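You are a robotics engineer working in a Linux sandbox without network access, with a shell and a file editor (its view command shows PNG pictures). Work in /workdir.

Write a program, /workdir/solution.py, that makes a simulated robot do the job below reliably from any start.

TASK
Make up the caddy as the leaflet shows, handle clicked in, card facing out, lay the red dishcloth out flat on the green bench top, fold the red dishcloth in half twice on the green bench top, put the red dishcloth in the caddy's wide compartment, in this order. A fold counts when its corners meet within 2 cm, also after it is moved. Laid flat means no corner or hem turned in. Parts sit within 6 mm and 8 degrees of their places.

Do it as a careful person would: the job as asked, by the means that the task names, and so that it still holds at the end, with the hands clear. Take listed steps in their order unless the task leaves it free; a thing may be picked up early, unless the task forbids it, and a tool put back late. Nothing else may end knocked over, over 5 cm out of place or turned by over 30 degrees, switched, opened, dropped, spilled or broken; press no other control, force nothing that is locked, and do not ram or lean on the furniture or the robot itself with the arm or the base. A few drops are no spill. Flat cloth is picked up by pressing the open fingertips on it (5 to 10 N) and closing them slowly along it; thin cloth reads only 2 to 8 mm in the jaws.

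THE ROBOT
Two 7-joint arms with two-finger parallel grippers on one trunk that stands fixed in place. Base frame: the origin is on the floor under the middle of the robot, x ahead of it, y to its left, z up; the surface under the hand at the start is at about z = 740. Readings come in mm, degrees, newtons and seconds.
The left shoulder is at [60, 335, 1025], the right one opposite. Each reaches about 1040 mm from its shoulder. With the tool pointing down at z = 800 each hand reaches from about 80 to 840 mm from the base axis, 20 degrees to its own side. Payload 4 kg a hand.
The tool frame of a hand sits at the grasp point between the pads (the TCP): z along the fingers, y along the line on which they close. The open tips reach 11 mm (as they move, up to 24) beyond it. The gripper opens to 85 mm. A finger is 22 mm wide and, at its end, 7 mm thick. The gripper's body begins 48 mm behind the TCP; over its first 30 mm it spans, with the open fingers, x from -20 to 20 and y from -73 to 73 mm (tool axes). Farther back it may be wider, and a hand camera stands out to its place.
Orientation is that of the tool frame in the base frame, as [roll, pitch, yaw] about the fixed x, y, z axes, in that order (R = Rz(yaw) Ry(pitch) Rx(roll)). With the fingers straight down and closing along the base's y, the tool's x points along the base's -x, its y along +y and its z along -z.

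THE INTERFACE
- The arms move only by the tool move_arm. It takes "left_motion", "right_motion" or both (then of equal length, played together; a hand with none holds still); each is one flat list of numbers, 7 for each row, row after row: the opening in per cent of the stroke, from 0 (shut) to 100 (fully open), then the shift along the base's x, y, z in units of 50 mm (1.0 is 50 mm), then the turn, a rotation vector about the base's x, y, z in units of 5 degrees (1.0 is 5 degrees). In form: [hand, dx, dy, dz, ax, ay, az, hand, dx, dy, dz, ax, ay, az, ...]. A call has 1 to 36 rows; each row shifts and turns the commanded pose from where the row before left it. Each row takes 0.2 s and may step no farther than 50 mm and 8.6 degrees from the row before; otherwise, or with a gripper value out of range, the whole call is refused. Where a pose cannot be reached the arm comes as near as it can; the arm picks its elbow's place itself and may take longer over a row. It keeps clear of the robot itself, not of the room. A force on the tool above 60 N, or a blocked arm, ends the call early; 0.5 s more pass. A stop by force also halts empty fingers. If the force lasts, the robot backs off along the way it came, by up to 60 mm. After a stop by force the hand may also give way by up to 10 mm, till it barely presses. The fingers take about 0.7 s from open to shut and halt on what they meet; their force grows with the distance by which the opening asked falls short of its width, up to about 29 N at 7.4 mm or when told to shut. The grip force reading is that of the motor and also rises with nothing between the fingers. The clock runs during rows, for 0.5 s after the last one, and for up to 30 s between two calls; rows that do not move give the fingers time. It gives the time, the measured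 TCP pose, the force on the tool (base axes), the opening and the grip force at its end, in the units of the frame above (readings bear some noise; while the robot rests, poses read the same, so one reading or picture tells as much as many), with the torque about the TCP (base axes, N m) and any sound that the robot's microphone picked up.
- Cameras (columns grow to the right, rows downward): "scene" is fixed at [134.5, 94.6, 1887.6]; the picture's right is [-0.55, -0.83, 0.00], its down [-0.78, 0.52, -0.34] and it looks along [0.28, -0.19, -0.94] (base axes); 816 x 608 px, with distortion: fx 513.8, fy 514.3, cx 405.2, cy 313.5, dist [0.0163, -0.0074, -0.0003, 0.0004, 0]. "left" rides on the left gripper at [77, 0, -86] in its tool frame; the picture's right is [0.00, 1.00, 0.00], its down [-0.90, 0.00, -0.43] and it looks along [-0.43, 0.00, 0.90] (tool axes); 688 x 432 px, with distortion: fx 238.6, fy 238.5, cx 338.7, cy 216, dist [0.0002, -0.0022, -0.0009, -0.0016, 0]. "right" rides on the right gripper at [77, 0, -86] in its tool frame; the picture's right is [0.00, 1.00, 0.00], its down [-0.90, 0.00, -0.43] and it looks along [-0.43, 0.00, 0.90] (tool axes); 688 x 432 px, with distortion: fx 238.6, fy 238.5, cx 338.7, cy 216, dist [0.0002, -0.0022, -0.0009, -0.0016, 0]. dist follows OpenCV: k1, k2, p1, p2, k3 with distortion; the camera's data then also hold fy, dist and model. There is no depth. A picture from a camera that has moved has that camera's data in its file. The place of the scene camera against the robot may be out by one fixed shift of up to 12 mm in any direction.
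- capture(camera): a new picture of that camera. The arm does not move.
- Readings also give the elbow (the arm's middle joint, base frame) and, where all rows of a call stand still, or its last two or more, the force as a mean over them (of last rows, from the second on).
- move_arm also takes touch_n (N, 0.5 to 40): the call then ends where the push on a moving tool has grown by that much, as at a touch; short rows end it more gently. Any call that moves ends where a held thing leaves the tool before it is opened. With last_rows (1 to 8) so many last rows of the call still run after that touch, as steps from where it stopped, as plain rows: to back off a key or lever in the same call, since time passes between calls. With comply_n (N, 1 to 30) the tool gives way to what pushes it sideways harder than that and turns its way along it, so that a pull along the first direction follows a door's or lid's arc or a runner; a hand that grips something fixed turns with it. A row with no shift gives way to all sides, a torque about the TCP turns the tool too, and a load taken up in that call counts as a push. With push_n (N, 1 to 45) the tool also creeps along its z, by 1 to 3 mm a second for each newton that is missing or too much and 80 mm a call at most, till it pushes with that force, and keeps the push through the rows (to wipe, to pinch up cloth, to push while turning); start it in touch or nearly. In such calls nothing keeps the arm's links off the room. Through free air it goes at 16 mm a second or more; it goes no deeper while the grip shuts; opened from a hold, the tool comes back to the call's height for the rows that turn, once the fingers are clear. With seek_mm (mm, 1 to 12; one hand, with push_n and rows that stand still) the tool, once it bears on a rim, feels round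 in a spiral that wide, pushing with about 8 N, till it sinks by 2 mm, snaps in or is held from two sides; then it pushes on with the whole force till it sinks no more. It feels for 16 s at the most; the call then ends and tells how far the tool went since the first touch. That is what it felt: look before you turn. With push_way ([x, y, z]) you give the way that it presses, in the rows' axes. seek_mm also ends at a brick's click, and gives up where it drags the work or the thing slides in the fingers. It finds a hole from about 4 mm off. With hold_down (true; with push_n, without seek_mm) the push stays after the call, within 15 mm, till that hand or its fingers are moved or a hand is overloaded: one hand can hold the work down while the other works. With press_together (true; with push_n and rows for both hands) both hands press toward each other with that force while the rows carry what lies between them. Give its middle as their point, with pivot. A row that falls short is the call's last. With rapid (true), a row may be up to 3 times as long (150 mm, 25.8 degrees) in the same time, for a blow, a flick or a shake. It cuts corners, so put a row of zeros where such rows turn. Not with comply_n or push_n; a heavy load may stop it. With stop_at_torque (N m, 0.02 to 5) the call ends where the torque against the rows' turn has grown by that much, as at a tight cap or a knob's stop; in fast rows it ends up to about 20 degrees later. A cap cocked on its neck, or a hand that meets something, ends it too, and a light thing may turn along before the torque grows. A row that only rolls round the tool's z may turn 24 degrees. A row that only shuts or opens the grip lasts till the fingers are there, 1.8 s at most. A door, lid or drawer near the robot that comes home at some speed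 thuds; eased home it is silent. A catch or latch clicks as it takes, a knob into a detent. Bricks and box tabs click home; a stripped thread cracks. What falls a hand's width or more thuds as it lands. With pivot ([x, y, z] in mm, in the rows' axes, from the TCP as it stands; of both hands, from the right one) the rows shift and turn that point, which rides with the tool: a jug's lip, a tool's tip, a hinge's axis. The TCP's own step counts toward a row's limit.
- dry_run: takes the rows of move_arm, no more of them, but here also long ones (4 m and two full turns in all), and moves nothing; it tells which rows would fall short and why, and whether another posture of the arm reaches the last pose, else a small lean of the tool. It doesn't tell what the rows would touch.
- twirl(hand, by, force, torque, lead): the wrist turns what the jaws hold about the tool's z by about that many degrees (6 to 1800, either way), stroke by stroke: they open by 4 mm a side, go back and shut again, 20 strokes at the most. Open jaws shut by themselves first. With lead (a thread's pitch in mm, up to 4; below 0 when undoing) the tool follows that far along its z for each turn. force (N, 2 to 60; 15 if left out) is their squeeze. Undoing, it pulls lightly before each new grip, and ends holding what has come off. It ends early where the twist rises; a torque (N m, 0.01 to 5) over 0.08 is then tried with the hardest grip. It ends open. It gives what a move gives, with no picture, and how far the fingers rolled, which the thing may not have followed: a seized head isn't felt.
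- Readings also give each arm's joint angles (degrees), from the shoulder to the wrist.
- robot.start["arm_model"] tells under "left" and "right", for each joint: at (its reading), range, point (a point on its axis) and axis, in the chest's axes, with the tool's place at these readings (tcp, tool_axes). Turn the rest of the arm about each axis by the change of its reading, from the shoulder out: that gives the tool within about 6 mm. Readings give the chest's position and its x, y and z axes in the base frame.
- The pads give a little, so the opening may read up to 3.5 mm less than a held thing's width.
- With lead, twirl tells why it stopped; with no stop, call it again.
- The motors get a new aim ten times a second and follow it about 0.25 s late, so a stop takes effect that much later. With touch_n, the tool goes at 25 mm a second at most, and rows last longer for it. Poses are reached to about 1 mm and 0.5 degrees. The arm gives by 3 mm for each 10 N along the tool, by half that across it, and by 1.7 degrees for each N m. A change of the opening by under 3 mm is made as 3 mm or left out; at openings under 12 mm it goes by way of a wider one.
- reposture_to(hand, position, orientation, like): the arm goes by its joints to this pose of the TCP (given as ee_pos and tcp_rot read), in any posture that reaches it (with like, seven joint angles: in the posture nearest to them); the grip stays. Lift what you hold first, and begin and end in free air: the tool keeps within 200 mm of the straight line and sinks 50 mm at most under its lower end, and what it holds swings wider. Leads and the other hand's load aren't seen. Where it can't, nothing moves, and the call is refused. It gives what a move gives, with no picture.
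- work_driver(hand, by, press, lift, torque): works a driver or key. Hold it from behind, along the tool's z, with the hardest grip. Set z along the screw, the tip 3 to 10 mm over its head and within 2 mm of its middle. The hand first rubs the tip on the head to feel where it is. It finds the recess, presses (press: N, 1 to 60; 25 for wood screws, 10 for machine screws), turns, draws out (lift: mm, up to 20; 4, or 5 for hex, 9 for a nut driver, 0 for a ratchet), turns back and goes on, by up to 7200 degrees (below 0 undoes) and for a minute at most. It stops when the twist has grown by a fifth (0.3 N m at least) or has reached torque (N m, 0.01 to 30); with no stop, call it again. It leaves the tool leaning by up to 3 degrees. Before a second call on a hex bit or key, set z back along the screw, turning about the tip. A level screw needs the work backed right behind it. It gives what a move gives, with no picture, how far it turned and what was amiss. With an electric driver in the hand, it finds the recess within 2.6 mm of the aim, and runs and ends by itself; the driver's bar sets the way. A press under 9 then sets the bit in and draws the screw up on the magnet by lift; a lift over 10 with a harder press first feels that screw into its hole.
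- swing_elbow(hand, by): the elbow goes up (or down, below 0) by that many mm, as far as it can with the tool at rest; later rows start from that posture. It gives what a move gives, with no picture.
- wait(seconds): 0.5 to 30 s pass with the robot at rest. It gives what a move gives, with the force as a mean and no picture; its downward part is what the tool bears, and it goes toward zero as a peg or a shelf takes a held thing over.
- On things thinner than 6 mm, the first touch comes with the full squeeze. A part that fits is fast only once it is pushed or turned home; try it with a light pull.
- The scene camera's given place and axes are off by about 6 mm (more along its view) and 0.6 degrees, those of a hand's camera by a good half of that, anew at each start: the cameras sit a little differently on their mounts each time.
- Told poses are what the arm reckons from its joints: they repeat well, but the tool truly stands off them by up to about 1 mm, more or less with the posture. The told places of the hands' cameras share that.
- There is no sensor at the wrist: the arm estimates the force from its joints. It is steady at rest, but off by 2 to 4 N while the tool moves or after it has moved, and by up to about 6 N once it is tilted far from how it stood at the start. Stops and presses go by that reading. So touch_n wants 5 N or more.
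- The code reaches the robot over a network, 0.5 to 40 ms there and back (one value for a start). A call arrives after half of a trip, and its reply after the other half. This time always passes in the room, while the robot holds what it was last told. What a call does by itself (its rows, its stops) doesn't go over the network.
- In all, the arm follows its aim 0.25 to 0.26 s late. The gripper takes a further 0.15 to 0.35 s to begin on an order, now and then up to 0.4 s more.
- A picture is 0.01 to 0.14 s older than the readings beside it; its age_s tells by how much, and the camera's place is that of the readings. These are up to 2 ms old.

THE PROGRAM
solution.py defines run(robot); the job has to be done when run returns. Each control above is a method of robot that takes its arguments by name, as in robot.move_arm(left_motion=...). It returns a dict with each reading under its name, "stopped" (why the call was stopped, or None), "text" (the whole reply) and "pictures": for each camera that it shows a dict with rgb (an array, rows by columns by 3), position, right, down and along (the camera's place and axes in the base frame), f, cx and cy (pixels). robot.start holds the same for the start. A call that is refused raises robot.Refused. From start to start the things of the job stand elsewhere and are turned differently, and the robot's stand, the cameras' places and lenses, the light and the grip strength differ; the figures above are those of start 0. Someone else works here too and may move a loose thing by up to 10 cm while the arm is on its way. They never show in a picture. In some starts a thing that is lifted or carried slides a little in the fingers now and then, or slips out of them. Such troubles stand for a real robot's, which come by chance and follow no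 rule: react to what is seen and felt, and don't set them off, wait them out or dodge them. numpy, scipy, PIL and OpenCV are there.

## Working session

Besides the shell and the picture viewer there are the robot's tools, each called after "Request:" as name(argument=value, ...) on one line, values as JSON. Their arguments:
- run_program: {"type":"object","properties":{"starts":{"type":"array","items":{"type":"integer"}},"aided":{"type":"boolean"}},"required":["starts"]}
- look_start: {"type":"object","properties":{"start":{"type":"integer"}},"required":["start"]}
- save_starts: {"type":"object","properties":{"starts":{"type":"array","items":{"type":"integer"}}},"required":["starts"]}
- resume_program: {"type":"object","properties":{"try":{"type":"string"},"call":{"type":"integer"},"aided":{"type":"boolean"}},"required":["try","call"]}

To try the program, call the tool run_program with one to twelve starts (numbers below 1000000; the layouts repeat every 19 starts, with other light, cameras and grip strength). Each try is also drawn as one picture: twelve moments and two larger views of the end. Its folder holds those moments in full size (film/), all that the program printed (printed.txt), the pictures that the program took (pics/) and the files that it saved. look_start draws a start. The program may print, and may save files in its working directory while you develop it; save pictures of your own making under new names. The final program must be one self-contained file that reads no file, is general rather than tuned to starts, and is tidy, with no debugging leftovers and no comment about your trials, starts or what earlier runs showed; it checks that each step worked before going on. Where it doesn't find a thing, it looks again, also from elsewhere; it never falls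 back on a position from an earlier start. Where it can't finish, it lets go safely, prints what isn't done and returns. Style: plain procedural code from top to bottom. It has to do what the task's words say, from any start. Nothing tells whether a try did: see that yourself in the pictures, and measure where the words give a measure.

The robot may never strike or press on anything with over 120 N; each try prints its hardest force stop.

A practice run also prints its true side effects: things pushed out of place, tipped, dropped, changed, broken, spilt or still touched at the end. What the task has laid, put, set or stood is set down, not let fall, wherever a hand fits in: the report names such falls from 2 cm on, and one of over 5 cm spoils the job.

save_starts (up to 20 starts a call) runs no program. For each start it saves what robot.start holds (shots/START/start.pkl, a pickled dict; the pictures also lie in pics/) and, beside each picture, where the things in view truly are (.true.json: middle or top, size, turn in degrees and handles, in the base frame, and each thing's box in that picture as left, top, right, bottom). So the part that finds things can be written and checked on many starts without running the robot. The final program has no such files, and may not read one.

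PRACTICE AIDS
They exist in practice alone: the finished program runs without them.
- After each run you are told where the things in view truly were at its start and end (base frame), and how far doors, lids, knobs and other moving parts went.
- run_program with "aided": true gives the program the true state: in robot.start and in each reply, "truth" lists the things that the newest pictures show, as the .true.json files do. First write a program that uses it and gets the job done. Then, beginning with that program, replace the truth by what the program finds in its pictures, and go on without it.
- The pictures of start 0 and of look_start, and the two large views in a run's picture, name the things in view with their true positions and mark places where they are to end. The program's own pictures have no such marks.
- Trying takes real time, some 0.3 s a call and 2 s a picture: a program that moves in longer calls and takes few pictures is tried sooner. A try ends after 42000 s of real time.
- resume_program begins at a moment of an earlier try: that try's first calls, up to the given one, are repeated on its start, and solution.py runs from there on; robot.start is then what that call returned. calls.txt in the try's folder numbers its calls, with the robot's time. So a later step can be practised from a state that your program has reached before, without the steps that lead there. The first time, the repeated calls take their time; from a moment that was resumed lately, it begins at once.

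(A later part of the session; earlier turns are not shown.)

```bash
cd /workdir; cat src/f_see_cloth.py src/g_cloth.py
```

```text
# ---------------------------------------------------------------- seeing the cloth

def disc(radius):
    return cv2.getStructuringElement(cv2.MORPH_ELLIPSE, (2 * radius + 1, 2 * radius + 1))


def cloth_colours(picture):
    """Each pixel's redness against the bench, and whether it belongs to the cloth."""
    rgb = cv2.GaussianBlur(picture["rgb"].astype(np.float32), (0, 0), 0.7) + 4
    redness = np.log(rgb[..., 0] / rgb[..., 1])
    blueness = np.log(rgb[..., 2] / rgb[..., 1])
    bench = (redness < -0.03) & (redness > -0.4) & (rgb[..., 1] > 60)
    bench_red, bench_blue = (np.median(c[bench]) if bench.any() else 0.0 for c in (redness, blueness))
    redness, blueness = redness - bench_red, blueness - bench_blue
    red = (redness > 0.6) & (blueness > -0.2 * redness + 0.02) & (rgb[..., 0] > 50)
    red = cv2.morphologyEx(red.astype(np.uint8), cv2.MORPH_OPEN, disc(1))
    pale = (redness > 0.18) & (blueness > -0.06 - 0.3 * redness) & (rgb[..., 0] > 60)
    mask = (red > 0) | (pale & (cv2.dilate(red, disc(14)) > 0))
    return redness, mask.astype(np.float32)


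def see_cloth(picture, middle, z=BENCH_Z + 2, half=320):
    """The cloth from above: its outline, its whole red checks and those of its own corners that lie clear."""
    redness, mask = (plan_view(picture, image, middle, half, z) for image in cloth_colours(picture))
    mask = cv2.morphologyEx((mask > 0.5).astype(np.uint8), cv2.MORPH_CLOSE, disc(6))
    found = cv2.findContours(cv2.morphologyEx(mask, cv2.MORPH_OPEN, disc(1)), cv2.RETR_EXTERNAL, cv2.CHAIN_APPROX_NONE)[0]
    if not found or max(map(cv2.contourArea, found)) < 2500:
        return None
    contour = max(found, key=cv2.contourArea)
    mask = cv2.fillPoly(np.zeros_like(mask), [contour], 1)
    origin = np.asarray(middle[:2], float) - half
    cloth = {"outline": contour[::-1, 0] + origin, "mask": mask, "redness": redness, "origin": origin,
             "area": float(mask.sum()), "middle": np.argwhere(mask).mean(0)[::-1] + origin}
    red = (redness > np.mean(np.percentile(redness[mask > 0], [15, 70]))) & (mask > 0)
    red = cv2.morphologyEx(red.astype(np.uint8), cv2.MORPH_OPEN, disc(2))
    quads = [quad_of(c[:, 0] + origin) for c in cv2.findContours(red, cv2.RETR_EXTERNAL, cv2.CHAIN_APPROX_NONE)[0]]
    cloth["checks"] = [quad for quad in quads if quad is not None]
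    corners = [corner for quad in cloth["checks"] for corner in own_corners(cloth, quad)]
    cloth["corners"] = sorted((c for c in corners if c["flaw"] < 13 and in_view(picture, c["tip"] - 10 * c["inward"])),
                              key=lambda corner: corner["flaw"])
    cloth["whole"] = in_view(picture, cloth["outline"])
    cloth["all corners"] = corners
    return cloth


def in_view(picture, points):
    points = np.atleast_2d(points)
    column, line = project(picture, np.column_stack([points, np.full(len(points), BENCH_Z)])).T
    return bool(np.all((np.abs(column - picture["cx"]) < 325) & (line > 4) & (line < picture["free rows"] + 4)))


def fit_line(points):
    middle = points.mean(0)
    return middle, np.linalg.svd(points - middle, full_matrices=False)[2][0]


def crossing(line, other_line):
    (a, way_a), (b, way_b) = line, other_line
    return a + way_a * np.linalg.lstsq(np.stack([way_a, -way_b], 1), b - a, rcond=None)[0][0]


def quad_of(points):
    """The four corners of a red patch, anticlockwise, if it is a whole check."""
    middle, size, turn = cv2.minAreaRect(points.astype(np.float32))
    if min(size) < 0.7 * CHECK or max(size) > 1.35 * CHECK:
        return None
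    bearing = np.degrees(np.arctan2(*(points - middle).T[::-1]))
    sides = [points[np.abs(wrap(bearing - turn - 90 * k)) < 33] for k in range(4)]
    if min(map(len, sides)) < 5:
        return None
    lines = [fit_line(side) for side in sides]
    quad = np.array([crossing(lines[k - 1], lines[k]) for k in range(4)])
    stray = [abs(cv2.pointPolygonTest(quad.astype(np.float32), tuple(p), True)) for p in points[::4]]
    return quad if np.mean(stray) < 1.3 else None


def read_at(cloth, name, points):
    """The values of one of the cloth's maps at places on the bench."""
    at = np.clip(np.round(points - cloth["origin"]).astype(int), 0, len(cloth[name]) - 1)
    return cloth[name][at[..., 1], at[..., 0]]


def own_corners(cloth, quad):
    """The corners of a check at which the cloth ends on two sides, just as the weave's pattern does."""
    beyond = np.arange(0.5, 24)
    ends = []
    for k in range(4):
        a, b = quad[k - 1], quad[k]
        outward = unit(a + b - quad[k - 2] - quad[k - 3])
        cover = read_at(cloth, "mask", np.linspace(a, b, 12)[1:-1, None] + beyond[:, None] * outward)
        ends.append(min(((cover != (beyond < hem + 1)).sum(1).mean(), hem) for hem in (1.0, STRIPE)))
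    corners = []
    for k in range(4):
        (miss_a, hem_a), (miss_b, hem_b) = ends[k], ends[(k + 1) % 4]
        edges = [quad[k - 1] - quad[k], quad[(k + 1) % 4] - quad[k]]
        ways = [unit(edge) for edge in edges]
        flaw = miss_a + miss_b + 12 * abs(ways[0] @ ways[1]) + sum(abs(np.linalg.norm(e) - CHECK) for e in edges) / 2
        if max(miss_a, miss_b) < 5:
            corners.append({"tip": quad[k] - hem_b * ways[0] - hem_a * ways[1], "ways": ways, "flaw": flaw,
                            "inward": unit(ways[0] + ways[1]), "pale": [hem_a == STRIPE, hem_b == STRIPE]})
    return corners


def tip_of(cloth, way=None):
    """The outline's outermost point, along a way if one is given, and the way from it into the cloth."""
    offsets = cloth["outline"] - cloth["middle"]
    tip = cloth["outline"][np.argmax(np.linalg.norm(offsets, axis=1) if way is None else offsets @ way)]
    points = np.argwhere(cloth["mask"])[:, ::-1] + cloth["origin"] - tip
    return {"tip": tip, "inward": unit(points[np.linalg.norm(points, axis=1) < 70].mean(0))}


def free_hem(cloth, corner):
    """Of the two hems at a corner the one that lies free farther: that length, its way, and the way into the cloth."""
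    hems = []
    for way, into in (corner["ways"], corner["ways"][::-1]):
        line = corner["tip"] + np.arange(20, 140)[:, None] * way
        free = read_at(cloth, "mask", line + 8 * into) > read_at(cloth, "mask", line - 8 * into)
        hems.append((20 + np.argmin(np.append(free, False)), way, into))
    return max(hems, key=lambda hem: hem[0])


def clear_edge(cloth, way):
    """The two corners, the left one first, of a hem that lies clear on the cloth's side towards a way."""
    for left in cloth["corners"]:
        for right in cloth["corners"]:
            along = left["tip"] - right["tip"]
            outward = -left_of(unit(along)) * way[0]
            if (0.8 * SIDE < np.linalg.norm(along) < 1.06 * SIDE and outward @ way > 0.65
                    and left["inward"] @ unit(-outward - unit(along)) > 0.85
                    and right["inward"] @ unit(-outward + unit(along)) > 0.85):
                return left, right
    return None


def lies_flat(cloth):
    return len(cloth["corners"]) == 4 and cloth["area"] > 0.94 * SIDE ** 2


def rectangle_of(cloth, towards):
    """The rectangle round the cloth: its middle, its axis nearest to a way, its length along and across that."""
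    middle, size, turn = cv2.minAreaRect(cloth["outline"].astype(np.float32))
    quarters = int(round(wrap(angle_of(towards) - turn) / 90))
    return np.array(middle), heading(turn + 90 * quarters), np.roll(size, quarters)


def section(cloth, point, way):
    """The cloth along a line: the distances from the point at which it lies, and its redness there."""
    ticks = np.arange(-220, 221)
    band = point + ticks[:, None, None] * way + np.arange(-7, 8)[:, None] * left_of(way)
    inside = np.flatnonzero(read_at(cloth, "mask", band).mean(1) > 0.5)
    if len(inside) < 60:
        raise Trouble("the dishcloth does not lie as expected")
    span = slice(inside[0], inside[-1] + 1)
    return ticks[span], read_at(cloth, "redness", band).mean(1)[span]


def half_way(cloth, point, way):
    """The weave's middle on a line across the cloth; it borders the fourth stripe from the pale hem."""
    ticks, redness = section(cloth, point, way)
    sign = 1 if redness[3:9].mean() < redness[-9:-3].mean() else -1
    near = np.abs(ticks - ticks.mean() - sign * STRIPE / 2) < 22
    paleness = np.clip((redness[near].max() + redness[near].min()) / 2 - redness[near], 0, None)
    return point + way * (np.average(ticks[near], weights=paleness) - sign * STRIPE / 2)


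def fold_line(cloth, way):
    """The two ends, right and left, of the line on which the cloth folds in half along a way."""
    middle, way, size = rectangle_of(cloth, way)
    right, left = (half_way(cloth, middle + side * (size[1] / 2 - 28) * left_of(way), way) for side in (-1, 1))
    ticks, _ = section(cloth, (right + left) / 2, unit(left - right))
    return [(right + left) / 2 + end * unit(left - right) for end in (ticks[0] + 1, ticks[-1] - 1)]


# ---------------------------------------------------------------- handling the cloth

def view_cloth(near=None, z=1040.0):
    """The cloth as the left hand sees it from above; looks again where it is not wholly in the picture."""
    target = state["middle"] if near is None else near
    set_opening("left", 85)
    if here("right")[1] > -400 or here("right")[2] < 950:
        go_to("right", rest_pose("right"))
    for rise in (0, 20, 70):
        cloth = see_cloth(look("left", [*target, BENCH_Z], z + rise, 180), target)
        SHOW(cloth)
        if cloth is not None and (cloth["whole"] or rise == 70):
            return cloth
        if cloth is not None:
            target = (cloth["outline"].min(0) + cloth["outline"].max(0)) / 2
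    raise Trouble("the dishcloth is not to be seen")


def slide_fingers(hands, opening, drift=None, **options):
    """Opens or shuts the fingers slowly; the hands drift by a level step or sway in their places."""
    count = max(1, int(abs(state["opening"][hands[0]] - opening) / 4))
    plan = {}
    for hand in hands:
        sway = 1.5 * tool_axes(here(hand))[:2, 1]
        steps = [sway * (-1) ** i if drift is None else np.asarray(drift) / count for i in range(count)]
        plan[hand] = [row(hand, here(hand), shifted(here(hand), step), w)
                      for step, w in zip(steps, np.linspace(state["opening"][hand], opening, count + 1)[1:])]
        plan[hand] += [row(hand, here(hand), here(hand), opening)] * 2
        set_opening(hand, opening)
        state["holds"].pop(hand, None)
    play(plan, **options)


def pinch(spots, opening=42.0, press=7.0, drift=None):
    """Presses the open fingertips on the cloth at the given poses, closes them along it and lifts a little."""
    for hand in spots:
        set_opening(hand, opening)
    aside = {h: within_reach(h, shifted(at_height(p, 950), 110 * SIDE_OF[h] * LEFTWARD)) for h, p in spots.items()}
    above = {h: [within_reach(h, at_height(p, z)) for z in (870, BENCH_Z + TIP + 22)] for h, p in spots.items()}
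    move_both({h: [aside[h]] * (len(spots) - 1) + above[h] for h in spots})
    move_both({h: [shifted(above[h][-1], dz=-18)] for h in spots}, speed=25, touch_n=10)
    play({h: [row(h, here(h), here(h))] * 3 for h in spots}, push_n=press)
    slide_fingers(list(spots), 0, drift, push_n=press)
    print("pinch", [(h, here(h)[:4], width(h), force(h)) for h in spots])
    move_both({h: [shifted(here(h), dz=25)] for h in spots}, speed=60)
    print("lifted", [(h, width(h)) for h in spots])
    state["holds"].update(dict.fromkeys(spots, 0.2))
    check_holds()


def sweep(grips, way, path, speed=130.0):
    """Moves hands in formation through (advance along a way, height, backward lean) from their poses."""
    legs = {h: [within_reach(h, pose(p[:2] + advance * way, z, p[3], p[4:] - lean * way)) for advance, z, lean in path]
            for h, p in grips.items()}
    move_both(legs, speed=speed)


def lay(grips, way, path, speed=140.0):
    """Lifts the held cloth till it hangs at the start of a path, then lays it down along the path."""
    advance, z, _ = path[0]
    legs = {}
    for hand, p in grips.items():
        top = at_height(shifted(p, advance * way), z)
        legs[hand] = [within_reach(hand, here(hand) + (top - here(hand)) * [0.3, 0.3, 0.8, 0.3, 0.3, 0.3]),
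                      within_reach(hand, top)]
    move_both(legs, speed=speed + 30)
    TC()
    sweep(grips, way, path[1:], speed)
    print("laid", [(h, here(h)[:3], width(h)) for h in grips]); TC()


def abreast(middle, span, lean=0.0):
    """Poses of both hands side by side, with their cameras outward and their fingers leaning together."""
    return {h: pose(middle + s * span / 2 * LEFTWARD, 0, 180 + 90 * s, -s * lean * LEFTWARD) for h, s in SIDE_OF.items()}


def release(hands, way, opening=34.0):
    """Opens the fingers just over the bench so that the pinched lip falls forward, and lifts them clear."""
    for hand in hands:
        set_opening(hand, opening)
        state["holds"].pop(hand, None)
    move_both({h: [shifted(here(h), way * d, d - 2) for d in (2, 4, 6)] for h in hands}, speed=12)
    move_both({h: [shifted(here(h), way * 5, 50), within_reach(h, at_height(shifted(here(h), way * 5), 890))]
               for h in hands}, speed=150)


def spread(hands, way, opening=50.0, drag=15.0):
    """Undoes pinches on the bench: the rear fingers hold the cloth while the front ones draw the ridge flat."""
    play({h: [row(h, here(h), here(h))] * 7 for h in hands}, push_n=8)
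    slide_fingers(hands, opening, way * opening / 2, push_n=9)
    if drag:
        move_both({h: [shifted(here(h), way * drag)] for h in hands}, speed=30, push_n=6)
    move_both({h: [shifted(here(h), dz=100)] for h in hands}, speed=150)


def put_cloth_down():
    """Lowers whatever the hands still hold of the cloth onto the free part of the bench, and lets go."""
    state["holds"].clear()
    holding = [hand for hand in HANDS if state["opening"][hand] == 0 and width(hand) > 0.2]
    for hand in HANDS:
        if hand not in holding:
            set_opening(hand, 60)
            go_to(hand, rest_pose(hand))
    if holding:
        middle = np.mean([here(hand)[:2] for hand in holding], 0)
        shift = np.clip(middle, state["middle"] - 60, state["middle"] + 60) - middle
        move_both({h: [shifted(here(h), shift), within_reach(h, at_height(shifted(here(h), shift), 790))] for h in holding})
        release(holding, AHEAD, 50)


# ---------------------------------------------------------------- laying the cloth out

def pinch_corner(hand, corner, yaw):
    """Pinches a corner, closing along its diagonal, with the tool as near to a yaw as may be."""
    place = corner["tip"] + 36 * corner["inward"]
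    pinch({hand: pose(place, 0, nearest_yaw(hand, place, angle_of(corner["inward"]) + 90, near=yaw))})


def trail(hand):
    """Lets the cloth hang from a hand and draws it to that hand's side, so that its lowest corner trails."""
    print("trail", hand)
    way = SIDE_OF[hand] * LEFTWARD
    go_to(other(hand), rest_pose(other(hand)))
    travel(hand, shifted(here(hand), dz=200), pose(state["middle"] - 160 * way, 1165, 180))
    TC()
    sweep({hand: pose(state["middle"], 0, 180)}, way, [(80, 960, 0), (215, 860, 0)], 180)
    return state["middle"] - 120 * way


def hold_two_corners(hand, corner):
    """Starting from one corner, gets a neighbouring one into the other hand; tells whether that worked."""
    free, way = other(hand), SIDE_OF[hand] * LEFTWARD
    pinch_corner(hand, corner, 180)
    end = trail(hand)
    set_opening(free, 85)
    cloth = see_cloth(look(free, [*end, BENCH_Z], 950, 180), end)
    SHOW(cloth)
    corners = [c for c in cloth["corners"] if c["inward"] @ way > 0.5] if cloth else []
    length, along, into = free_hem(cloth, corners[0]) if corners else (0, None, None)
    print("hem", length)
    if length < 70:
        return False
    length = np.clip(length - 15, 60, 110)
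    place = corners[0]["tip"] + length * along + 14 * into
    pinch({free: pose(place, 0, nearest_yaw(free, place, angle_of(into), near=180 + 90 * SIDE_OF[free]))})
    span = 0.92 * (np.hypot(SIDE - 39, SIDE - 25 - length) - 15)
    lay(abreast(state["middle"], span), AHEAD, [(-150, 1040, 0), (20, 870, 0), (130, 800, 0)], 170)
    release([free], AHEAD, 50)
    set_opening(free, 85)
    end = state["middle"] - 80 * AHEAD
    cloth = see_cloth(look(free, [*(end - 30 * way), BENCH_Z], 950, 180), end)
    SHOW(cloth)
    if cloth is None:
        return False
    corners = [c for c in cloth["corners"] if c["inward"] @ AHEAD > 0.6]
    corner = min(corners, key=lambda c: c["tip"][0]) if corners else tip_of(cloth, -AHEAD)
    pinch_corner(free, corner, 180 + 90 * SIDE_OF[free])
    return True


def open_out(cloth, trailed):
    """Gets the cloth to lie with two neighbouring corners clear, or at least with one corner trailing."""
    corner = cloth["corners"][0] if cloth["corners"] else tip_of(cloth, trailed)
    hand = "left" if corner["tip"][1] > 0 else "right"
    print("open_out", hand, corner["tip"], len(cloth["corners"]))
    if not cloth["corners"] and trailed is None:
        pinch_corner(hand, corner, 180)
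        trail(hand)
    elif hold_two_corners(hand, corner):
        lay(abreast(state["middle"], 225), -AHEAD, [(-135, 1030, 0), (-90, 975, 0), (85, 795, 0), (105, 775, 0)], 150)
        release(HANDS, -AHEAD, 50)
        return None
    move(hand, shifted(at_height(here(hand), 800), -50 * SIDE_OF[hand] * LEFTWARD))
    release([hand], SIDE_OF[hand] * LEFTWARD, 50)
    return -SIDE_OF[hand] * LEFTWARD


def lay_by_edge(corners, way):
    """Takes a hem near both its corners, lets the cloth hang and lays it out along a way."""
    print("lay_by_edge", way)
    spots = {}
    for hand, corner in zip(HANDS, corners):
        along, into = sorted(corner["ways"], key=lambda w: w @ way, reverse=True)
        place = corner["tip"] + 15 * along + 39 * into
        spots[hand] = pose(place, 0, nearest_yaw(hand, place, angle_of(into) + 90, near=180 + 90 * SIDE_OF[hand]))
    pinch(spots)
    lay(abreast(state["middle"], SIDE - 28), way, [(-150, 1020, 0), (-105, 975, 0), (65, 795, 0), (69, 767, 0)], 150)
    spread(HANDS, way)


def lay_out_flat():
    """Works on the cloth until it is seen to lie flat; gives that view."""
    way, trailed = AHEAD, None
    for _ in range(16):
        cloth = view_cloth()
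        if lies_flat(cloth):
            return cloth
        if clear_edge(cloth, way) is None:
            way = -way
        try:
            if clear_edge(cloth, way):
                lay_by_edge(clear_edge(cloth, way), way)
                way, trailed = -way, None
            else:
                way, trailed = AHEAD, open_out(cloth, trailed)
        except Slipped:
            print("SLIPPED")
            put_cloth_down()
    raise Trouble("the dishcloth does not come to lie flat")


# ---------------------------------------------------------------- folding and stowing

def is_folded(cloth, length, breadth):
    """Whether the cloth is a rectangle of this size, with no layer jutting out and no corner turned in."""
    size = rectangle_of(cloth, AHEAD)[2]
    print("folded", size, cloth["area"] / (length * breadth))
    return size[0] < length + 18 and size[1] < breadth + 18 and cloth["area"] > 0.9 * length * breadth


def fold_first(cloth):
    """Picks the cloth up by both ends of its middle line and lays it down doubled, with the fold to the left."""
    far, near = fold_line(cloth, LEFTWARD)
    along = unit(far - near)
    yaw = 180 + angle_of(along)
    pinch({"left": pose(far - 16 * along, 0, yaw), "right": pose(near + 16 * along, 0, yaw)})
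    half = np.linalg.norm(far - near) / 2 - 16
    end = np.array([state["middle"][0], min(state["tray edge"] - 40, 130)])
    grips = {hand: pose(end + side * half * AHEAD, 0, 180) for hand, side in SIDE_OF.items()}
    lay(grips, LEFTWARD, [(-205, 915, 0), (-140, 880, 0), (-40, 800, 10), (0, 772, 12)], 130)
    release(HANDS, LEFTWARD, 28)
    return end - 55 * LEFTWARD


def pinch_across(right, left, **options):
    """Pinches the folded cloth near the open edge on its right and the fold on its left; gives the hands' span."""
    along = unit(left - right)
    yaw = angle_of(along)
    back = options.pop("lean", 0) * left_of(along)
    pinch({"left": pose(left - 15 * along, 0, yaw + 180, back - 5 * along),
           "right": pose(right + 27 * along, 0, yaw, back + 5 * along)}, **options)
    return np.linalg.norm((here("left") - here("right"))[:2]) - 2


def fold_second(cloth):
    """Picks both layers up at their middle line and lays them down doubled, with the new fold ahead."""
    span = pinch_across(*fold_line(cloth, AHEAD), opening=46, press=6)
    if min(map(width, HANDS)) < 3:
        print("ONE LAYER")
    end = np.array([state["front"] + 270, cloth["middle"][1] + 6])
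    lay(abreast(end, span, 5), AHEAD, [(-230, 915, 0), (-170, 885, 0), (-60, 810, 0), (0, 773, 0)], 130)
    release(HANDS, AHEAD)
    return end - 55 * AHEAD


def stow(cloth):
    """Draws the caddy up to the folded cloth, takes the cloth by its fold and lays it into the wide compartment."""
    go_to("left", rest_pose("left"))
    bring_caddy(np.array([state["front"] + 165, cloth["outline"][:, 1].min() - 165, 0]), BY_POCKET)
    cloth = view_cloth(cloth["middle"], 960)
    middle, way, size = rectangle_of(cloth, AHEAD)
    lip = middle + (section(cloth, middle, way)[0][-1] - 2) * way
    ticks = section(cloth, lip - 25 * way, left_of(way))[0]
    span = pinch_across(lip + ticks[0] * left_of(way), lip + ticks[-1] * left_of(way),
                        opening=48, press=5, drift=-16 * way, lean=8)
    caddy = state["caddy"]
    grips = abreast(on(caddy, (112, 6)), span, 5)
    sweep(abreast((here("left") + here("right"))[:2] / 2, span, 5), AHEAD, [(-60, 900, 0), (-70, 965, 0)], 140)
    lay(grips, AHEAD, [(-110, 965, 0), (-135, 905, 0), (-115, 880, 0), (-30, 804, 0), (0, 777, 0)], 120)
    release(HANDS, AHEAD)
    move_both({h: [at_height(here(h), 950)] for h in HANDS})


def fold_cloth():
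    cloth = lay_out_flat()
    print("FLAT"); TC()
    cloth = view_cloth(fold_first(cloth))
    print("FOLD1", is_folded(cloth, SIDE, SIDE / 2)); TC()
    cloth = view_cloth(fold_second(cloth), 960)
    print("FOLD2", is_folded(cloth, SIDE / 2, SIDE / 2)); TC()
    stow(cloth)
    view_cloth(on(state["caddy"], (50, 0)), 960)
    print("STOWED"); TC()
```

```bash
cd /workdir; cat src/d_see_parts.py src/e_assembly.py
```

```text
# ---------------------------------------------------------------- seeing rigid things

def on(place, xy):
    """A point or points of a thing's own frame on the bench; a place is x, y and yaw."""
    xy = np.asarray(xy, float)
    return place[:2] + xy[..., :1] * heading(place[2]) + xy[..., 1:2] * heading(place[2] + 90)


def edge(start, end, outward, drop, spacing=7.0):
    """Samples of a straight edge: point, tangent, outward way, and the height of the side below it."""
    start, end = np.array(start, float), np.array(end, float)
    count = max(2, int(np.linalg.norm(end - start) / spacing))
    return [[*point, *unit(end - start), *outward, drop] for point in np.linspace(start, end, count)]


def box(half_x, half_y, z, drop, corner=3.0):
    ends = [edge((s * half_x, corner - half_y, z), (s * half_x, half_y - corner, z), (s, 0, 0), drop, min(7, half_y / 3))
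            for s in (-1, 1)]
    sides = [edge((corner - half_x, s * half_y, z), (half_x - corner, s * half_y, z), (0, s, 0), drop) for s in (-1, 1)]
    return sum(ends + sides, [])


def ring(x, y, z, radius, drop, outward=1):
    ways = [heading(angle) for angle in range(0, 360, 15)]
    return [[x + radius * w[0], y + radius * w[1], z, *left_of(w), 0, *(outward * w), 0, drop] for w in ways]


def outline_of(name):
    """A thing's edges over its foot, the colour that sets it off, and the contrast to be expected."""
    if name == "caddy":
        edges = [e for e in box(154.3, 104.5, 40, 40, 14) if not (abs(e[0] - 50) < 56 and e[7])]
        edges += edge((18, 135.2, 36), (82, 135.2, 36), (0, 1, 0), 36)
        return np.array(edges), "teal", 0.25
    if name == "insert":
        edges = box(40, 98, 30, 30) + sum((ring(HOLE_X, y, 30, r, 2, -1) for y, r in HOLES.values()), [])
        return np.array(edges), "white", 0.4
    if name == "handle":
        edges = edge((-3, -52, 130), (-3, 52, 130), (0, 0, 1), 0)
        for s in (-1, 1):
            edges += edge((0, s * 91.5, 40), (0, s * 91.5, 80), (0, s, 0), 0, 4)
            edges += edge((-2, s * 59, 94), (-2, s * 59, 122), (0, s, 0), 0, 4)
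            edges += edge((-2, s * 66, 85), (-2, s * 86, 85), (0, 0, 1), 0)
        return np.array(edges), "teal", 0.3
    if name == "card":
        ends = [edge((x, 0, 38), (x, 0, 50), (np.sign(x), 0, 0), 0, 3) for x in (-45, 45)]
        return np.array(sum(ends, []) + edge((-42, 0, 55), (42, 0, 55), (0, 0, 1), 0)), "pale", 0.2
    edges, colour, contrast = {"brush": (ring(0, 0, 45, 21.5, 3), "wood", 0.1),
                               "tub": (ring(0, 0, 99, 23.5, 20), "white", 0.4),
                               "bottle": (ring(0, 0, 128, 12.3, 10), "white", 0.5),
                               "pad": (box(31, 10, 49, 20), "green", 0.25)}[name]
    return np.array(edges), colour, contrast


def colour_map(picture, colour):
    """How much each pixel has of a colour, measured against the brightness round it."""
    rgb = cv2.GaussianBlur(picture["rgb"].astype(np.float32), (0, 0), 0.7)
    return rgb @ np.float32(COLOURS[colour]) / (cv2.GaussianBlur(rgb.mean(2), (0, 0), 8) + 10)


def placed(edges, place, foot):
    """The points, tangents and outward ways of edges in the base frame."""
    turn = turn_matrix([0, 0, place[2]])
    return edges[:, :3] @ turn.T + [place[0], place[1], foot], edges[:, 3:6] @ turn.T, edges[:, 6:9] @ turn.T


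def search(picture, name, foot, near, radius, turn):
    """The place, within a radius and a turn of another, at which a thing's outline shows best."""
    edges, colour, contrast = outline_of(name)
    image = colour_map(picture, colour)[:picture["free rows"] + 10]
    size = np.linalg.norm(edges[:, :2], axis=1).max()
    step = 4.0 if size > 150 else 1.5
    margin, count = int(size / step) + 4, 2 * int(radius / step) + 1
    half = (margin + count // 2) * step
    plans, best = {}, (-1.0, near)

    def window(point):
        z = round(point[2])
        if z not in plans:
            plans[z] = plan_view(picture, image, near, half, z, step, np.nan)
        j, i = margin + np.round(point[:2] / step).astype(int)
        return plans[z][i:i + count, j:j + count]

    for yaw in near[2] + np.linspace(-turn, turn, 2 * int(np.radians(turn) * size / step / 2) + 1):
        points, _, outward = placed(edges[::1 + len(edges) // 80], [0, 0, yaw], foot)
        steps = [window(p - 1.6 * step * w) - window(p + 1.6 * step * w) for p, w in zip(points, outward)]
        score = np.nan_to_num(np.clip(np.array(steps) / contrast, -1, 1)).mean(0)
        i, j = np.unravel_index(score.argmax(), score.shape)
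        if score[i, j] > best[0]:
            best = score[i, j], np.array([*(near[:2] + step * (np.array([j, i]) - count // 2)), yaw])
    return best[1]


def find_edges(picture, image, edges, place, foot, reach, contrast):
    """For the edges that the camera sees free: which they are, their normals, and the pixels where they lie."""
    points, tangent, outward = placed(edges, place, foot)
    pixels = project(picture, points)
    normal = (project(picture, points + tangent) - pixels)[:, ::-1] * [1, -1]
    normal *= np.sign(np.sum(normal * (project(picture, points + outward) - pixels), 1))[:, None]
    normal /= np.linalg.norm(normal, axis=1)[:, None] + 1e-9
    to_camera = picture["position"] - points
    free = edges[:, 9] * np.sum(to_camera * outward, 1) < 0.6 * to_camera[:, 2]
    free &= (np.abs(pixels[:, 0] - picture["cx"]) < 330) & (pixels[:, 1] > 5) & (pixels[:, 1] < picture["free rows"])
    ticks = np.arange(-reach - 1, reach + 1.1, 0.25)
    lines = (pixels[:, None] + ticks[:, None] * normal[:, None]).astype(np.float32)
    profile = cv2.remap(image, lines[..., 0], lines[..., 1], cv2.INTER_CUBIC)
    fall, ticks = profile[:, :-8] - profile[:, 8:], ticks[4:-4]
    peak = fall.argmax(1)
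    weights = np.clip(fall - 0.7 * fall.max(1)[:, None], 1e-9, None) * (np.abs(ticks - ticks[peak, None]) < 2)
    seen = free & (fall.max(1) > 0.3 * contrast) & (peak > 0) & (peak < len(ticks) - 1)
    offset = weights @ ticks / weights.sum(1)
    return seen, normal[seen], (pixels + offset[:, None] * normal)[seen], free.sum()


def fit(pictures, name, foot, place, calibrate=False):
    """Fits a thing's outline to pictures: its place, the share of its edges that agree, and the camera's mount."""
    edges, colour, contrast = outline_of(name)
    images = [colour_map(picture, colour) for picture in pictures]
    leeway = np.array([200, 200, 50, 1.0] + ([3, 3, 3, 0.2, 0.2, 0.2] if calibrate else []))
    change = np.zeros(len(leeway))

    def views(change):
        return [remounted(picture, change[4:]) if calibrate else picture for picture in pictures]

    def misses(change):
        points = placed(edges, place + change[:3], foot)[0]
        return np.concatenate([np.sum((project(view, points[seen]) - pixels) * normal, 1) + change[3]
                               for view, (seen, normal, pixels, _) in zip(views(change), found)])

    for reach in (9, 6, 3, 2) if calibrate else (5, 3, 2):
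        found = [find_edges(view, image, edges, place + change[:3], foot, reach, contrast)
                 for view, image in zip(views(change), images)]
        change = least_squares(lambda c: np.append(misses(c), c / leeway), change, loss="soft_l1", f_scale=0.3).x
    share = np.sum(np.abs(misses(change)) < 1) / max(sum(f[3] for f in found), len(edges) / 3)
    return place + change[:3], share, change[4:]


def spot(picture, name, foot, near, radius, turn):
    """A thing's place in a picture, or None where it does not show well."""
    turn = 0 if name in HOLES else turn
    place, share, _ = fit([picture], name, foot, search(picture, name, foot, near, radius, turn))
    print("spot", name, place, "%.2f" % share, ERR(name, place))
    if name in HOLES:
        place[2] = near[2]
    return place if share > 0.55 else None


def locate(hand, name, foot, near):
    """Finds a thing from close above; where it does not show, from higher up and from other sides."""
    aim, turn, z = VIEWS[name]
    height = foot + outline_of(name)[0][:, 2].mean()
    views = [(0, 0, 100, 15), (0, 90, 170, 60), (-45, 60, 170, 90), (45, 60, 170, 90)]
    for _ in range(6):
        swing, rise, radius, leeway = views[0]
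        picture = look(hand, [*on(near, aim), height], z + rise, near[2] + turn + swing)
        place = spot(picture, name, foot, near, radius, leeway)
        if place is None:
            views = views[1:] + views[:1]
        elif rise or np.linalg.norm((place - near)[:2]) > 25:
            near, views = place, sorted(views, key=lambda view: view[1])
        else:
            return place
    raise Trouble(f"the {name} is not to be seen")


def calibrate(hand, caddy):
    """Finds how a hand's camera sits on its mount, and the caddy's place, from five views of its rim."""
    views = [((0, 100), 960, 180), ((0, -60), 1000, 180), ((0, -10), 930, 90), ((0, 60), 960, 10), ((50, 90), 910, 110)]
    for _ in range(3):
        pictures = [look(hand, [*(caddy[:2] + shift), BENCH_Z + 40], z, 180 + SIDE_OF[hand] * (yaw - 180))
                    for shift, z, yaw in views]
        place, share, mount = fit(pictures, "caddy", BENCH_Z, caddy, calibrate=True)
        print("calibrate", hand, place, "%.2f" % share, mount, ERR("caddy", place))
        if share > 0.7:
            state["mount"][hand] = mount
            return place
        caddy = locate(hand, "caddy", BENCH_Z, caddy)
    raise Trouble("the caddy is not to be seen")


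def bench_corner(picture):
    """The bench top's front right corner, a finger's breadth inside of where its green begins."""
    def first_rise(slope):
        return np.flatnonzero(slope > 0.4 * slope.max())[0] + 15

    red, green, blue = np.moveaxis(picture["rgb"].astype(np.float32) + 20, 2, 0)
    middle, half = np.array([400, -400]), 400
    plan = plan_view(picture, np.log(green * green / (red * blue)), middle, half, BENCH_Z)
    along_y, along_x = np.gradient(cv2.GaussianBlur(np.clip(plan, 0, 0.25), (0, 0), 4))
    front = 170 + first_rise(np.median(along_x[400:750, 170:450], 0))
    return middle - half + [front, 100 + first_rise(np.median(along_y[100:500, front + 20:front + 250], 1))]


# ---------------------------------------------------------------- moving the caddy

def survey(hand, name, foot, near, turn):
    """Finds a large thing from high above its side of the bench; gives its place and the picture."""
    for shift in ((0, 0), (50, 0), (-40, 80), (0, -100)):
        picture = look(hand, [*(near[:2] + shift), BENCH_Z], 1080, 180)
        place = spot(picture, name, foot, near, 220, turn)
        if place is not None:
            return place, picture
    raise Trouble(f"the {name} is not to be seen")


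def slide_caddy(path, hold):
    """Slides the caddy over the bench top with the right hand, from the first place of a path to its last."""
    point, z, wide = hold
    steps = [p for a, b in zip(path, path[1:]) for p in np.linspace(a, b, 2 + int(abs(b[2] - a[2]) / 10))]
    turn = min(range(-810, 811, 180),
               key=lambda t: max(abs(p[2] + t - easy_yaw("right", on(p, point))) for p in steps))
    poses = [pose(on(p, point), z + 2, p[2] + turn) for p in steps]
    set_opening("right", min(85, wide + 25))
    go_to("right", shifted(poses[0], dz=42), 950)
    move("right", shifted(poses[0], dz=-2), touch_n=10)
    grip("right", 0)
    print("caddy grip", width("right"), here("right") - poses[0])
    if abs(width("right") - wide) < 4:
        move("right", *poses, speed=120, turn=30)
        move("right", shifted(poses[-1], dz=-2))
    grip("right", min(85, wide + 25))
    move("right", shifted(here("right"), dz=50))
    travel("right", at_height(here("right"), 950))


def bring_caddy(goal, hold, turn_at=None):
    """Brings the caddy to a place, turning it clear of the cloth, and checks that it stands there."""
    for _ in range(4):
        caddy = state["caddy"] = locate("right", "caddy", BENCH_Z, state["caddy"])
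        goal = np.append(goal[:2], caddy[2] + wrap(goal[2] - caddy[2]))
        if np.linalg.norm((goal - caddy)[:2]) < 15 and abs(goal[2] - caddy[2]) < 4:
            caddy[2] = wrap(caddy[2])
            return
        turning = turn_at is not None and abs(goal[2] - caddy[2]) > 10
        detour = [np.append(turn_at, caddy[2]), np.append(turn_at, goal[2])] if turning else []
        slide_caddy([caddy, *detour, goal], hold)
        state["caddy"] = goal
    raise Trouble("the caddy could not be moved")


def heap_edge(picture):
    """How far to the right the cloth reaches."""
    cloth = see_cloth(picture, [state["front"] + 230, 30])
    if cloth is None:
        raise Trouble("the dishcloth is not to be seen")
    print("heap", cloth["outline"].min(0), cloth["outline"].max(0))
    return cloth["outline"][:, 1].min()


def set_caddy_beside_cloth(edge, yaw, hold):
    """Stands the caddy at a yaw just clear of the cloth, where the left arm reaches it; gives the cloth's edge."""
    front = state["front"]
    for _ in range(3):
        turn_at = [front + 155, min(state["caddy"][1] - 40, edge - 215)]
        bring_caddy(np.array([front + 150, edge - 180, yaw]), hold, turn_at)
        edge = heap_edge(look("right", [front + 220, edge - 130, BENCH_Z], 1080, 180))
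        if edge - state["caddy"][1] > 160:
            go_to("right", rest_pose("right"))
            return edge
    raise Trouble("the dishcloth does not come clear of the caddy")


# ---------------------------------------------------------------- making up the caddy

def hold_pose(name, place, foot, lean):
    """The left hand's pose when it holds a part that stands at a place."""
    part = PARTS[name]
    xy = on(place, part["tips"])
    yaw = nearest_yaw("left", xy, place[2] + part["turn"], 360, easy_yaw("left", xy))
    p = pose(xy, foot + part["tips"][2], yaw, -lean * heading(yaw))
    p[:3] -= TIP * tool_axes(p)[:, 2]
    return p


def home_of(name, seen=False):
    """A part's place in the caddy and the height of its foot; if seen, from a new look at what takes it."""
    base = "insert" if name in HOLES else "caddy"
    if seen:
        state[base] = locate("left", base, CADDY_Z if name in HOLES else BENCH_Z, state[base])
    home = PARTS[name]["home"]
    return np.append(on(state[base], home), state[base][2]), CADDY_Z + home[2]


def lean_for(name, place):
    """The lean of the grip that suits the arm both where the part stands and over its place in the caddy."""
    def strain(lean):
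        near = stretch_of("left", hold_pose(name, place, TRAY_Z, lean))
        far = stretch_of("left", shifted(hold_pose(name, *home_of(name), lean), dz=60))
        return abs(lean - PARTS[name]["lean"]) + max(0, 250 - near) + max(0, far - 688)
    return min(range(-25, 31), key=strain)


def carry_height(name):
    return CLEAR_Z + PARTS[name]["tips"][2] + TIP


def let_go_of(name):
    grip("left", PARTS[name]["width"] + 14)
    move("left", shifted(here("left"), dz=35), speed=80)
    travel("left", at_height(here("left"), 940))


def pick_up(name, p):
    """Grips a part and lifts it clear; tells whether it is in the jaws."""
    wide = PARTS[name]["width"]
    set_opening("left", min(85, wide + 22))
    go_to("left", shifted(p, dz=35))
    move("left", p, touch_n=8)
    grip("left", 0)
    print("grip", name, width("left"), here("left") - p)
    if abs(width("left") - wide) > 4 or width("left") < 0.3 or here("left")[2] > p[2] + 6:
        grip("left", min(85, wide + 22))
        travel("left", at_height(here("left"), 940))
        return False
    state["holds"]["left"] = wide / 3
    move("left", shifted(p, dz=35), speed=60)
    travel("left", at_height(p, carry_height(name)))
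    return True


def lower_into_seat(name, p):
    """Lowers a held part into its seat, feeling round for it where it meets the rim; tells whether it went in."""
    depth = PARTS[name]["depth"]
    go_to("left", shifted(p, dz=depth + 25), carry_height(name))
    if name in HOLES:
        shifts = [d * heading(p[3] + angle) for d, angle in ((0, 0), (2, 0), (2, 180), (2, 90), (2, 270), (4, 0), (4, 180))]
    else:
        way = heading(p[3] + (0 if name in ("insert", "pad") else 90))
        shifts = [d * way for d in ((0, 2) if name == "insert" else (0, 1.5, -1.5, 3, -3))]
    for shift in shifts:
        aim = shifted(p, shift)
        move("left", shifted(aim, dz=depth + 12), speed=60)
        move("left", shifted(aim, dz=-3), speed=15, touch_n=6)
        print("seat", name, here("left") - p, force("left"), TRUE(name))
        if here("left")[2] < p[2] + depth - 12:
            return True
        move("left", at_height(here("left"), p[2] + depth + 12), speed=60)
    return False


def click_in():
    """Pushes the handle down, harder each time, until its catches are heard to take."""
    for _ in range(4):
        if not state["clicked"]:
            move("left", shifted(here("left"), dz=-10), speed=10, touch_n=12)
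            print("push", here("left"), force("left"), state["clicked"])
    return state["clicked"]


def set_back(name, p):
    go_to("left", shifted(p, dz=45), carry_height(name))
    move("left", shifted(p, dz=-2), speed=20, touch_n=6)
    let_go_of(name)


def install(name):
    """Takes a part from the tray to its place; one that slips or will not go in is found and gripped anew."""
    print("=====", name)
    x, y, turn = PARTS[name]["tray"]
    place = np.append(on(state["tray"], (x, y)), state["tray"][2] + turn)
    for _ in range(6):
        place = locate("left", name, TRAY_Z, place)
        lean = lean_for(name, place)
        source = hold_pose(name, place, TRAY_Z, lean)
        state["clicked"] = False
        try:
            if not pick_up(name, source):
                continue
            home, foot = home_of(name, seen=True)
            if not lower_into_seat(name, hold_pose(name, home, foot, lean)) or (name == "handle" and not click_in()):
                set_back(name, source)
                continue
        except Slipped:
            print("SLIPPED", here("left"), TRUE(name))
            place[:2] += (here("left") - source)[:2]
            grip("left", PARTS[name]["width"] + 14)
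            continue
        let_go_of(name)
        print("home", name, "lean", lean, TRUE(name))
        if name != "insert":
            return
        place = state["insert"] = locate("left", name, foot, home)
        if np.linalg.norm((place - home)[:2]) < 6:
            return
    raise Trouble(f"the {name} does not go into its place")


def survey_bench():
    """Finds the tray, the caddy, the bench's edges and the cloth; gives how far to the right the cloth reaches."""
    for hand in HANDS:
        ready_arm(hand)
    state["tray"], _ = survey("left", "insert", TRAY_Z, np.array([470.0, 380.0, 0.0]), 40)
    caddy, picture = survey("right", "caddy", BENCH_Z, np.array([480.0, -230.0, 0.0]), 180)
    state["caddy"] = calibrate("right", caddy)
    picture = remounted(picture, state["mount"]["right"])
    state["front"], state["right end"] = bench_corner(picture)
    print("bench", state["front"], state["right end"])
    return heap_edge(picture)


def park_caddy(hold):
    """Stands the caddy at the right end of the bench and notes the room that is then free for the cloth."""
    go_to("left", rest_pose("left"))
    bring_caddy(np.array([state["front"] + 165, max(state["right end"] + 130, -460), 0]), hold)
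    state["tray edge"] = on(state["tray"], [(95, -110), (-195, -110)])[:, 1].min()
    state["middle"] = np.array([state["front"] + 180, (state["tray edge"] + state["caddy"][1] + 135) / 2])


def make_up_caddy():
    edge = set_caddy_beside_cloth(survey_bench(), -90, BY_CHANNEL)
    state["caddy"] = calibrate("left", state["caddy"])
    for name in PARTS:
        if name == "pad":
            go_to("left", rest_pose("left"))
            set_caddy_beside_cloth(edge, 0, BY_POCKET)
        install(name)
    park_caddy(BY_POCKET)
```

```bash
cd /workdir; cat dev/build.py dev/devwrap.py dev/e18.py dev/calls.py dev/cl.py dev/pm.py; ls dev
```

```text
import sys, glob
src = ''.join(open(f).read() for f in sorted(glob.glob('/workdir/src/*.py')))
if len(sys.argv) > 1:
    src = src.replace('def run(robot):', 'def real_run(robot):') + open('/workdir/dev/devwrap.py').read() + open('/workdir/dev/common.py').read() + ''.join(open(a).read() for a in sys.argv[1:])
compile(src, 'solution.py', 'exec')
open('/workdir/solution.py', 'w').write(src)


# ======== dev ========
import time as _time, pickle as _pickle, builtins as _b, sys as _sys
np.set_printoptions(precision=1, suppress=True, linewidth=220)
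_log = open("log.txt", "w")
def print(*a, **k):
    _b.print("[%d %.1f]" % (_N[0], state.get("reply", {}).get("time_s", 0)), *a, file=_log); _log.flush()
_N = [0]; _REC = []
class _Proxy:
    def __init__(s, r): s.r = r; s.start = r.start; s.Refused = r.Refused; s.truth = {t["name"]: t for t in r.start.get("truth", [])}
    def __getattr__(s, name):
        f = getattr(s.r, name)
        def call(**kw):
            out = f(**kw); _N[0] += 1
            for t in out.get("truth", []) or []: s.truth[t["name"]] = t
            rec = {k: v for k, v in out.items() if k not in ("pictures",)}
            rec.update(call=name, n=_N[0], kw=kw, wall=_time.time(), who=[fr.f_code.co_name for fr in _frames()])
            if name == "capture":
                p = dict(out["pictures"][kw["camera"]]); cv2.imwrite("p%03d.png" % _N[0], np.ascontiguousarray(p.pop("rgb")[:, :, ::-1])); rec["pic"] = p
            with open("rec.pkl", "ab") as fh: _pickle.dump(rec, fh)
            if out.get("stopped") and "as was asked" not in out["stopped"]: print("STOP", out["stopped"][:110])
            return out
        return call
def _frames():
    f = _sys._getframe(2); o = []
    while f and len(o) < 7: o.append(f); f = f.f_back
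    return o
def T(name): return state["robot"].truth.get(name)
def TC():
    c = T("red dishcloth")
    if c:
        oc = np.array(c["own_corners"]); d = [int(np.linalg.norm(oc[i] - oc[j])) for i, j in ((0, 1), (1, 2), (2, 3), (3, 0), (0, 2), (1, 3))]
        print("      cloth", " ".join("%d,%d,%d" % (x, y, z - 740) for x, y, z in oc), "d", d, "open", c["lies_open"])
def SHOW(cloth):
    if cloth is None: return print("   see: nothing")
    c = T("red dishcloth"); oc = np.array(c["own_corners"]) if c else np.zeros((4, 3))
    def who(k): d = np.linalg.norm(oc[:, :2] - k["tip"], axis=1); return "%d:%.0f/f%.0f" % (d.argmin(), d.min(), k["flaw"])
    print("   see: area %.2f" % (cloth["area"] / SIDE ** 2), "whole" if cloth["whole"] else "CUT", [who(k) for k in cloth["all corners"]], "open", c and c["lies_open"])
def dev_init(robot):
    state.update(robot=robot, holds={}, mount={c: np.zeros(6) for c in ('left', 'right', 'scene')}, opening={h: (robot.start[h + "_width"] if robot.start[h + "_grasp_force"] < 8 else 0) for h in HANDS}); note(robot.start)
def run(robot):
    import traceback
    try: dev_main(_Proxy(robot))
    except Exception: print(traceback.format_exc()); _b.print("EXC", traceback.format_exc()[-300:])
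NAMES = {"insert": "white caddy insert", "handle": "teal caddy handle", "brush": "pot brush", "tub": "scouring powder tub", "bottle": "dish gel bottle", "card": "combo price card", "pad": "green scouring pad", "caddy": "teal caddy", "tray": "caddy parts tray"}
def tplace(name):
    t = T(NAMES[name])
    if not t: return np.full(3, np.nan)
    p = np.array([*t["centre"][:2], t["yaw"]], float)
    if name == "caddy":
        w = T("caddy's wide compartment"); p[:2] = on(p, (0, -11.5))
        if w: p[:2] = (p[:2] + on(np.array([*w["top"][:2], p[2]]), (-50, 0))) / 2
    return p
def ERR(name, place):
    d = place - tplace(name); d[2] = wrap(d[2]); return d
def TRUE(name):
    t = T(NAMES[name])
    if not t: return None
    c = tplace("caddy"); d = tplace(name) - c
    return np.array([d[:2] @ heading(c[2]), d[:2] @ heading(c[2] + 90), wrap(d[2])]), t["tilt"], t["foot_top_z"]
def dev_main(robot):
    dev_init(robot)
    edge = survey_bench()
    front = state["front"]
    bring_caddy(np.array([front + 165, min(edge - 215, state["caddy"][1] - 40), 0]), BY_CHANNEL, [front + 155, min(state["caddy"][1] - 40, edge - 215)])
    go_to("right", rest_pose("right"))
    state["caddy"] = calibrate("left", state["caddy"])
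    park_caddy(BY_POCKET); print("STATE", {k: state[k] for k in ("front", "middle", "tray edge", "caddy", "mount")})
    fold_cloth()
import sys; sys.path.insert(0,'/workdir')
from dev.viz import *
a,b=int(sys.argv[2]),int(sys.argv[3]); t=0
for r in recs(sys.argv[1]):
    if a<=r['n']<=b:
        if r['call']=='capture': print(r['n'],'cap',r['kw']['camera'],r['who'][1:3]); continue
        hs=[h for h in('left','right') if h+'_motion' in r['kw'] or r['kw'].get('hand')==h]
        print(r['n'],'%.1f'%(r['time_s']-t),[w for w in r['who'] if w not in('play','move_both','move','run','dev_main','<module>','_run_code','_run_module_code','run_path')][:2],{k:v for k,v in r['kw'].items() if 'motion' not in k},*['%s n%d %s w%.1f F%s j%s'%(h[0],len(r['kw'].get(h+'_motion',[]))//7,r[h+'_ee_pos'],r[h+'_width'],r[h+'_wrist_force'],[round(x) for x in r[h+'_joint angles']] if len(sys.argv)>4 else '') for h in hs],(r['stopped'] or '')[:50], *[l for l in r['text'].split('\n') if ':' not in l[:30] and not l.startswith('stopped') and 'allow' not in l])
    t=r.get('time_s',t)
"""sheet of plan views of the hand pictures with true corners: cl.py run... """
import sys; sys.path.insert(0,'/workdir')
from dev.viz import *
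def cloth_view(r, half=230, res=1.25):
    p=pic(r); c=tr(r,'red dishcloth')
    if not c: return label(cv2.resize(bgr(p),(int(2*half/res),)*2),str(r['n']))
    oc=np.array(c['own_corners']); m=np.array(c['centre']); im=ortho(p,m,half,res=res)
    for i,q in enumerate(oc):
        u=(int((m[1]+half-q[1])/res),int((m[0]+half-q[0])/res)); cv2.circle(im,u,3,(255,0,0),1); cv2.putText(im,'%d:%d'%(i,q[2]-740),(u[0]+4,u[1]-4),0,.4,(255,0,0),1)
    return label(im,'%s %d %.2f'%(r['file'].split('/')[-2][4:],r['n'],c['lies_open']))
if __name__=='__main__':
    cols=int(sys.argv[1]); ims=[]
    for run in sys.argv[2:]:
        a=[cloth_view(r) for r in shots(run) if r['kw']['camera']!='scene']
        ims+=a+[a[0]*0]*(-len(a)%cols)
    sheet(ims,cols)
"""pm.py cols scale run:n[:crop] ..."""
import sys; sys.path.insert(0,'/workdir')
from dev.viz import *
ims=[]
for a in sys.argv[3:]:
    run,ns=a.split(':')[:2]; run='runs/'+run.replace('_','_start')
    for n in ns.split(','):
        im=cv2.imread('%s/p%03d.png'%(run,int(n)))
        if len(a.split(':'))>2: x0,y0,x1,y1=map(int,a.split(':')[2].split(',')); im=np.ascontiguousarray(im[y0:y1,x0:x1])
        ims.append(label(im,a.split(':')[0]+' '+n))
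sheet(ims,int(sys.argv[1]),s=float(sys.argv[2]))
build.py
c_fit.npy
calls.py
cl.py
common.py
devwrap.py
e1.py
e10.py
e11.py
e12.py
e13.py
e14.py
e15.py
e16.py
e17.py
e17m.py
e18.py
e18m.py
e2.py
e3.py
e4.py
e5.py
e6.py
e7.py
e8.py
e9.py
lib0.py
m1.py
m2.py
m3.py
m4.py
mock.py
mounts.pkl
old_see.py
pm.py
pp.py
raw.py
t_fit.npy
v1.py
v2.py
v3.py
viz.py
```

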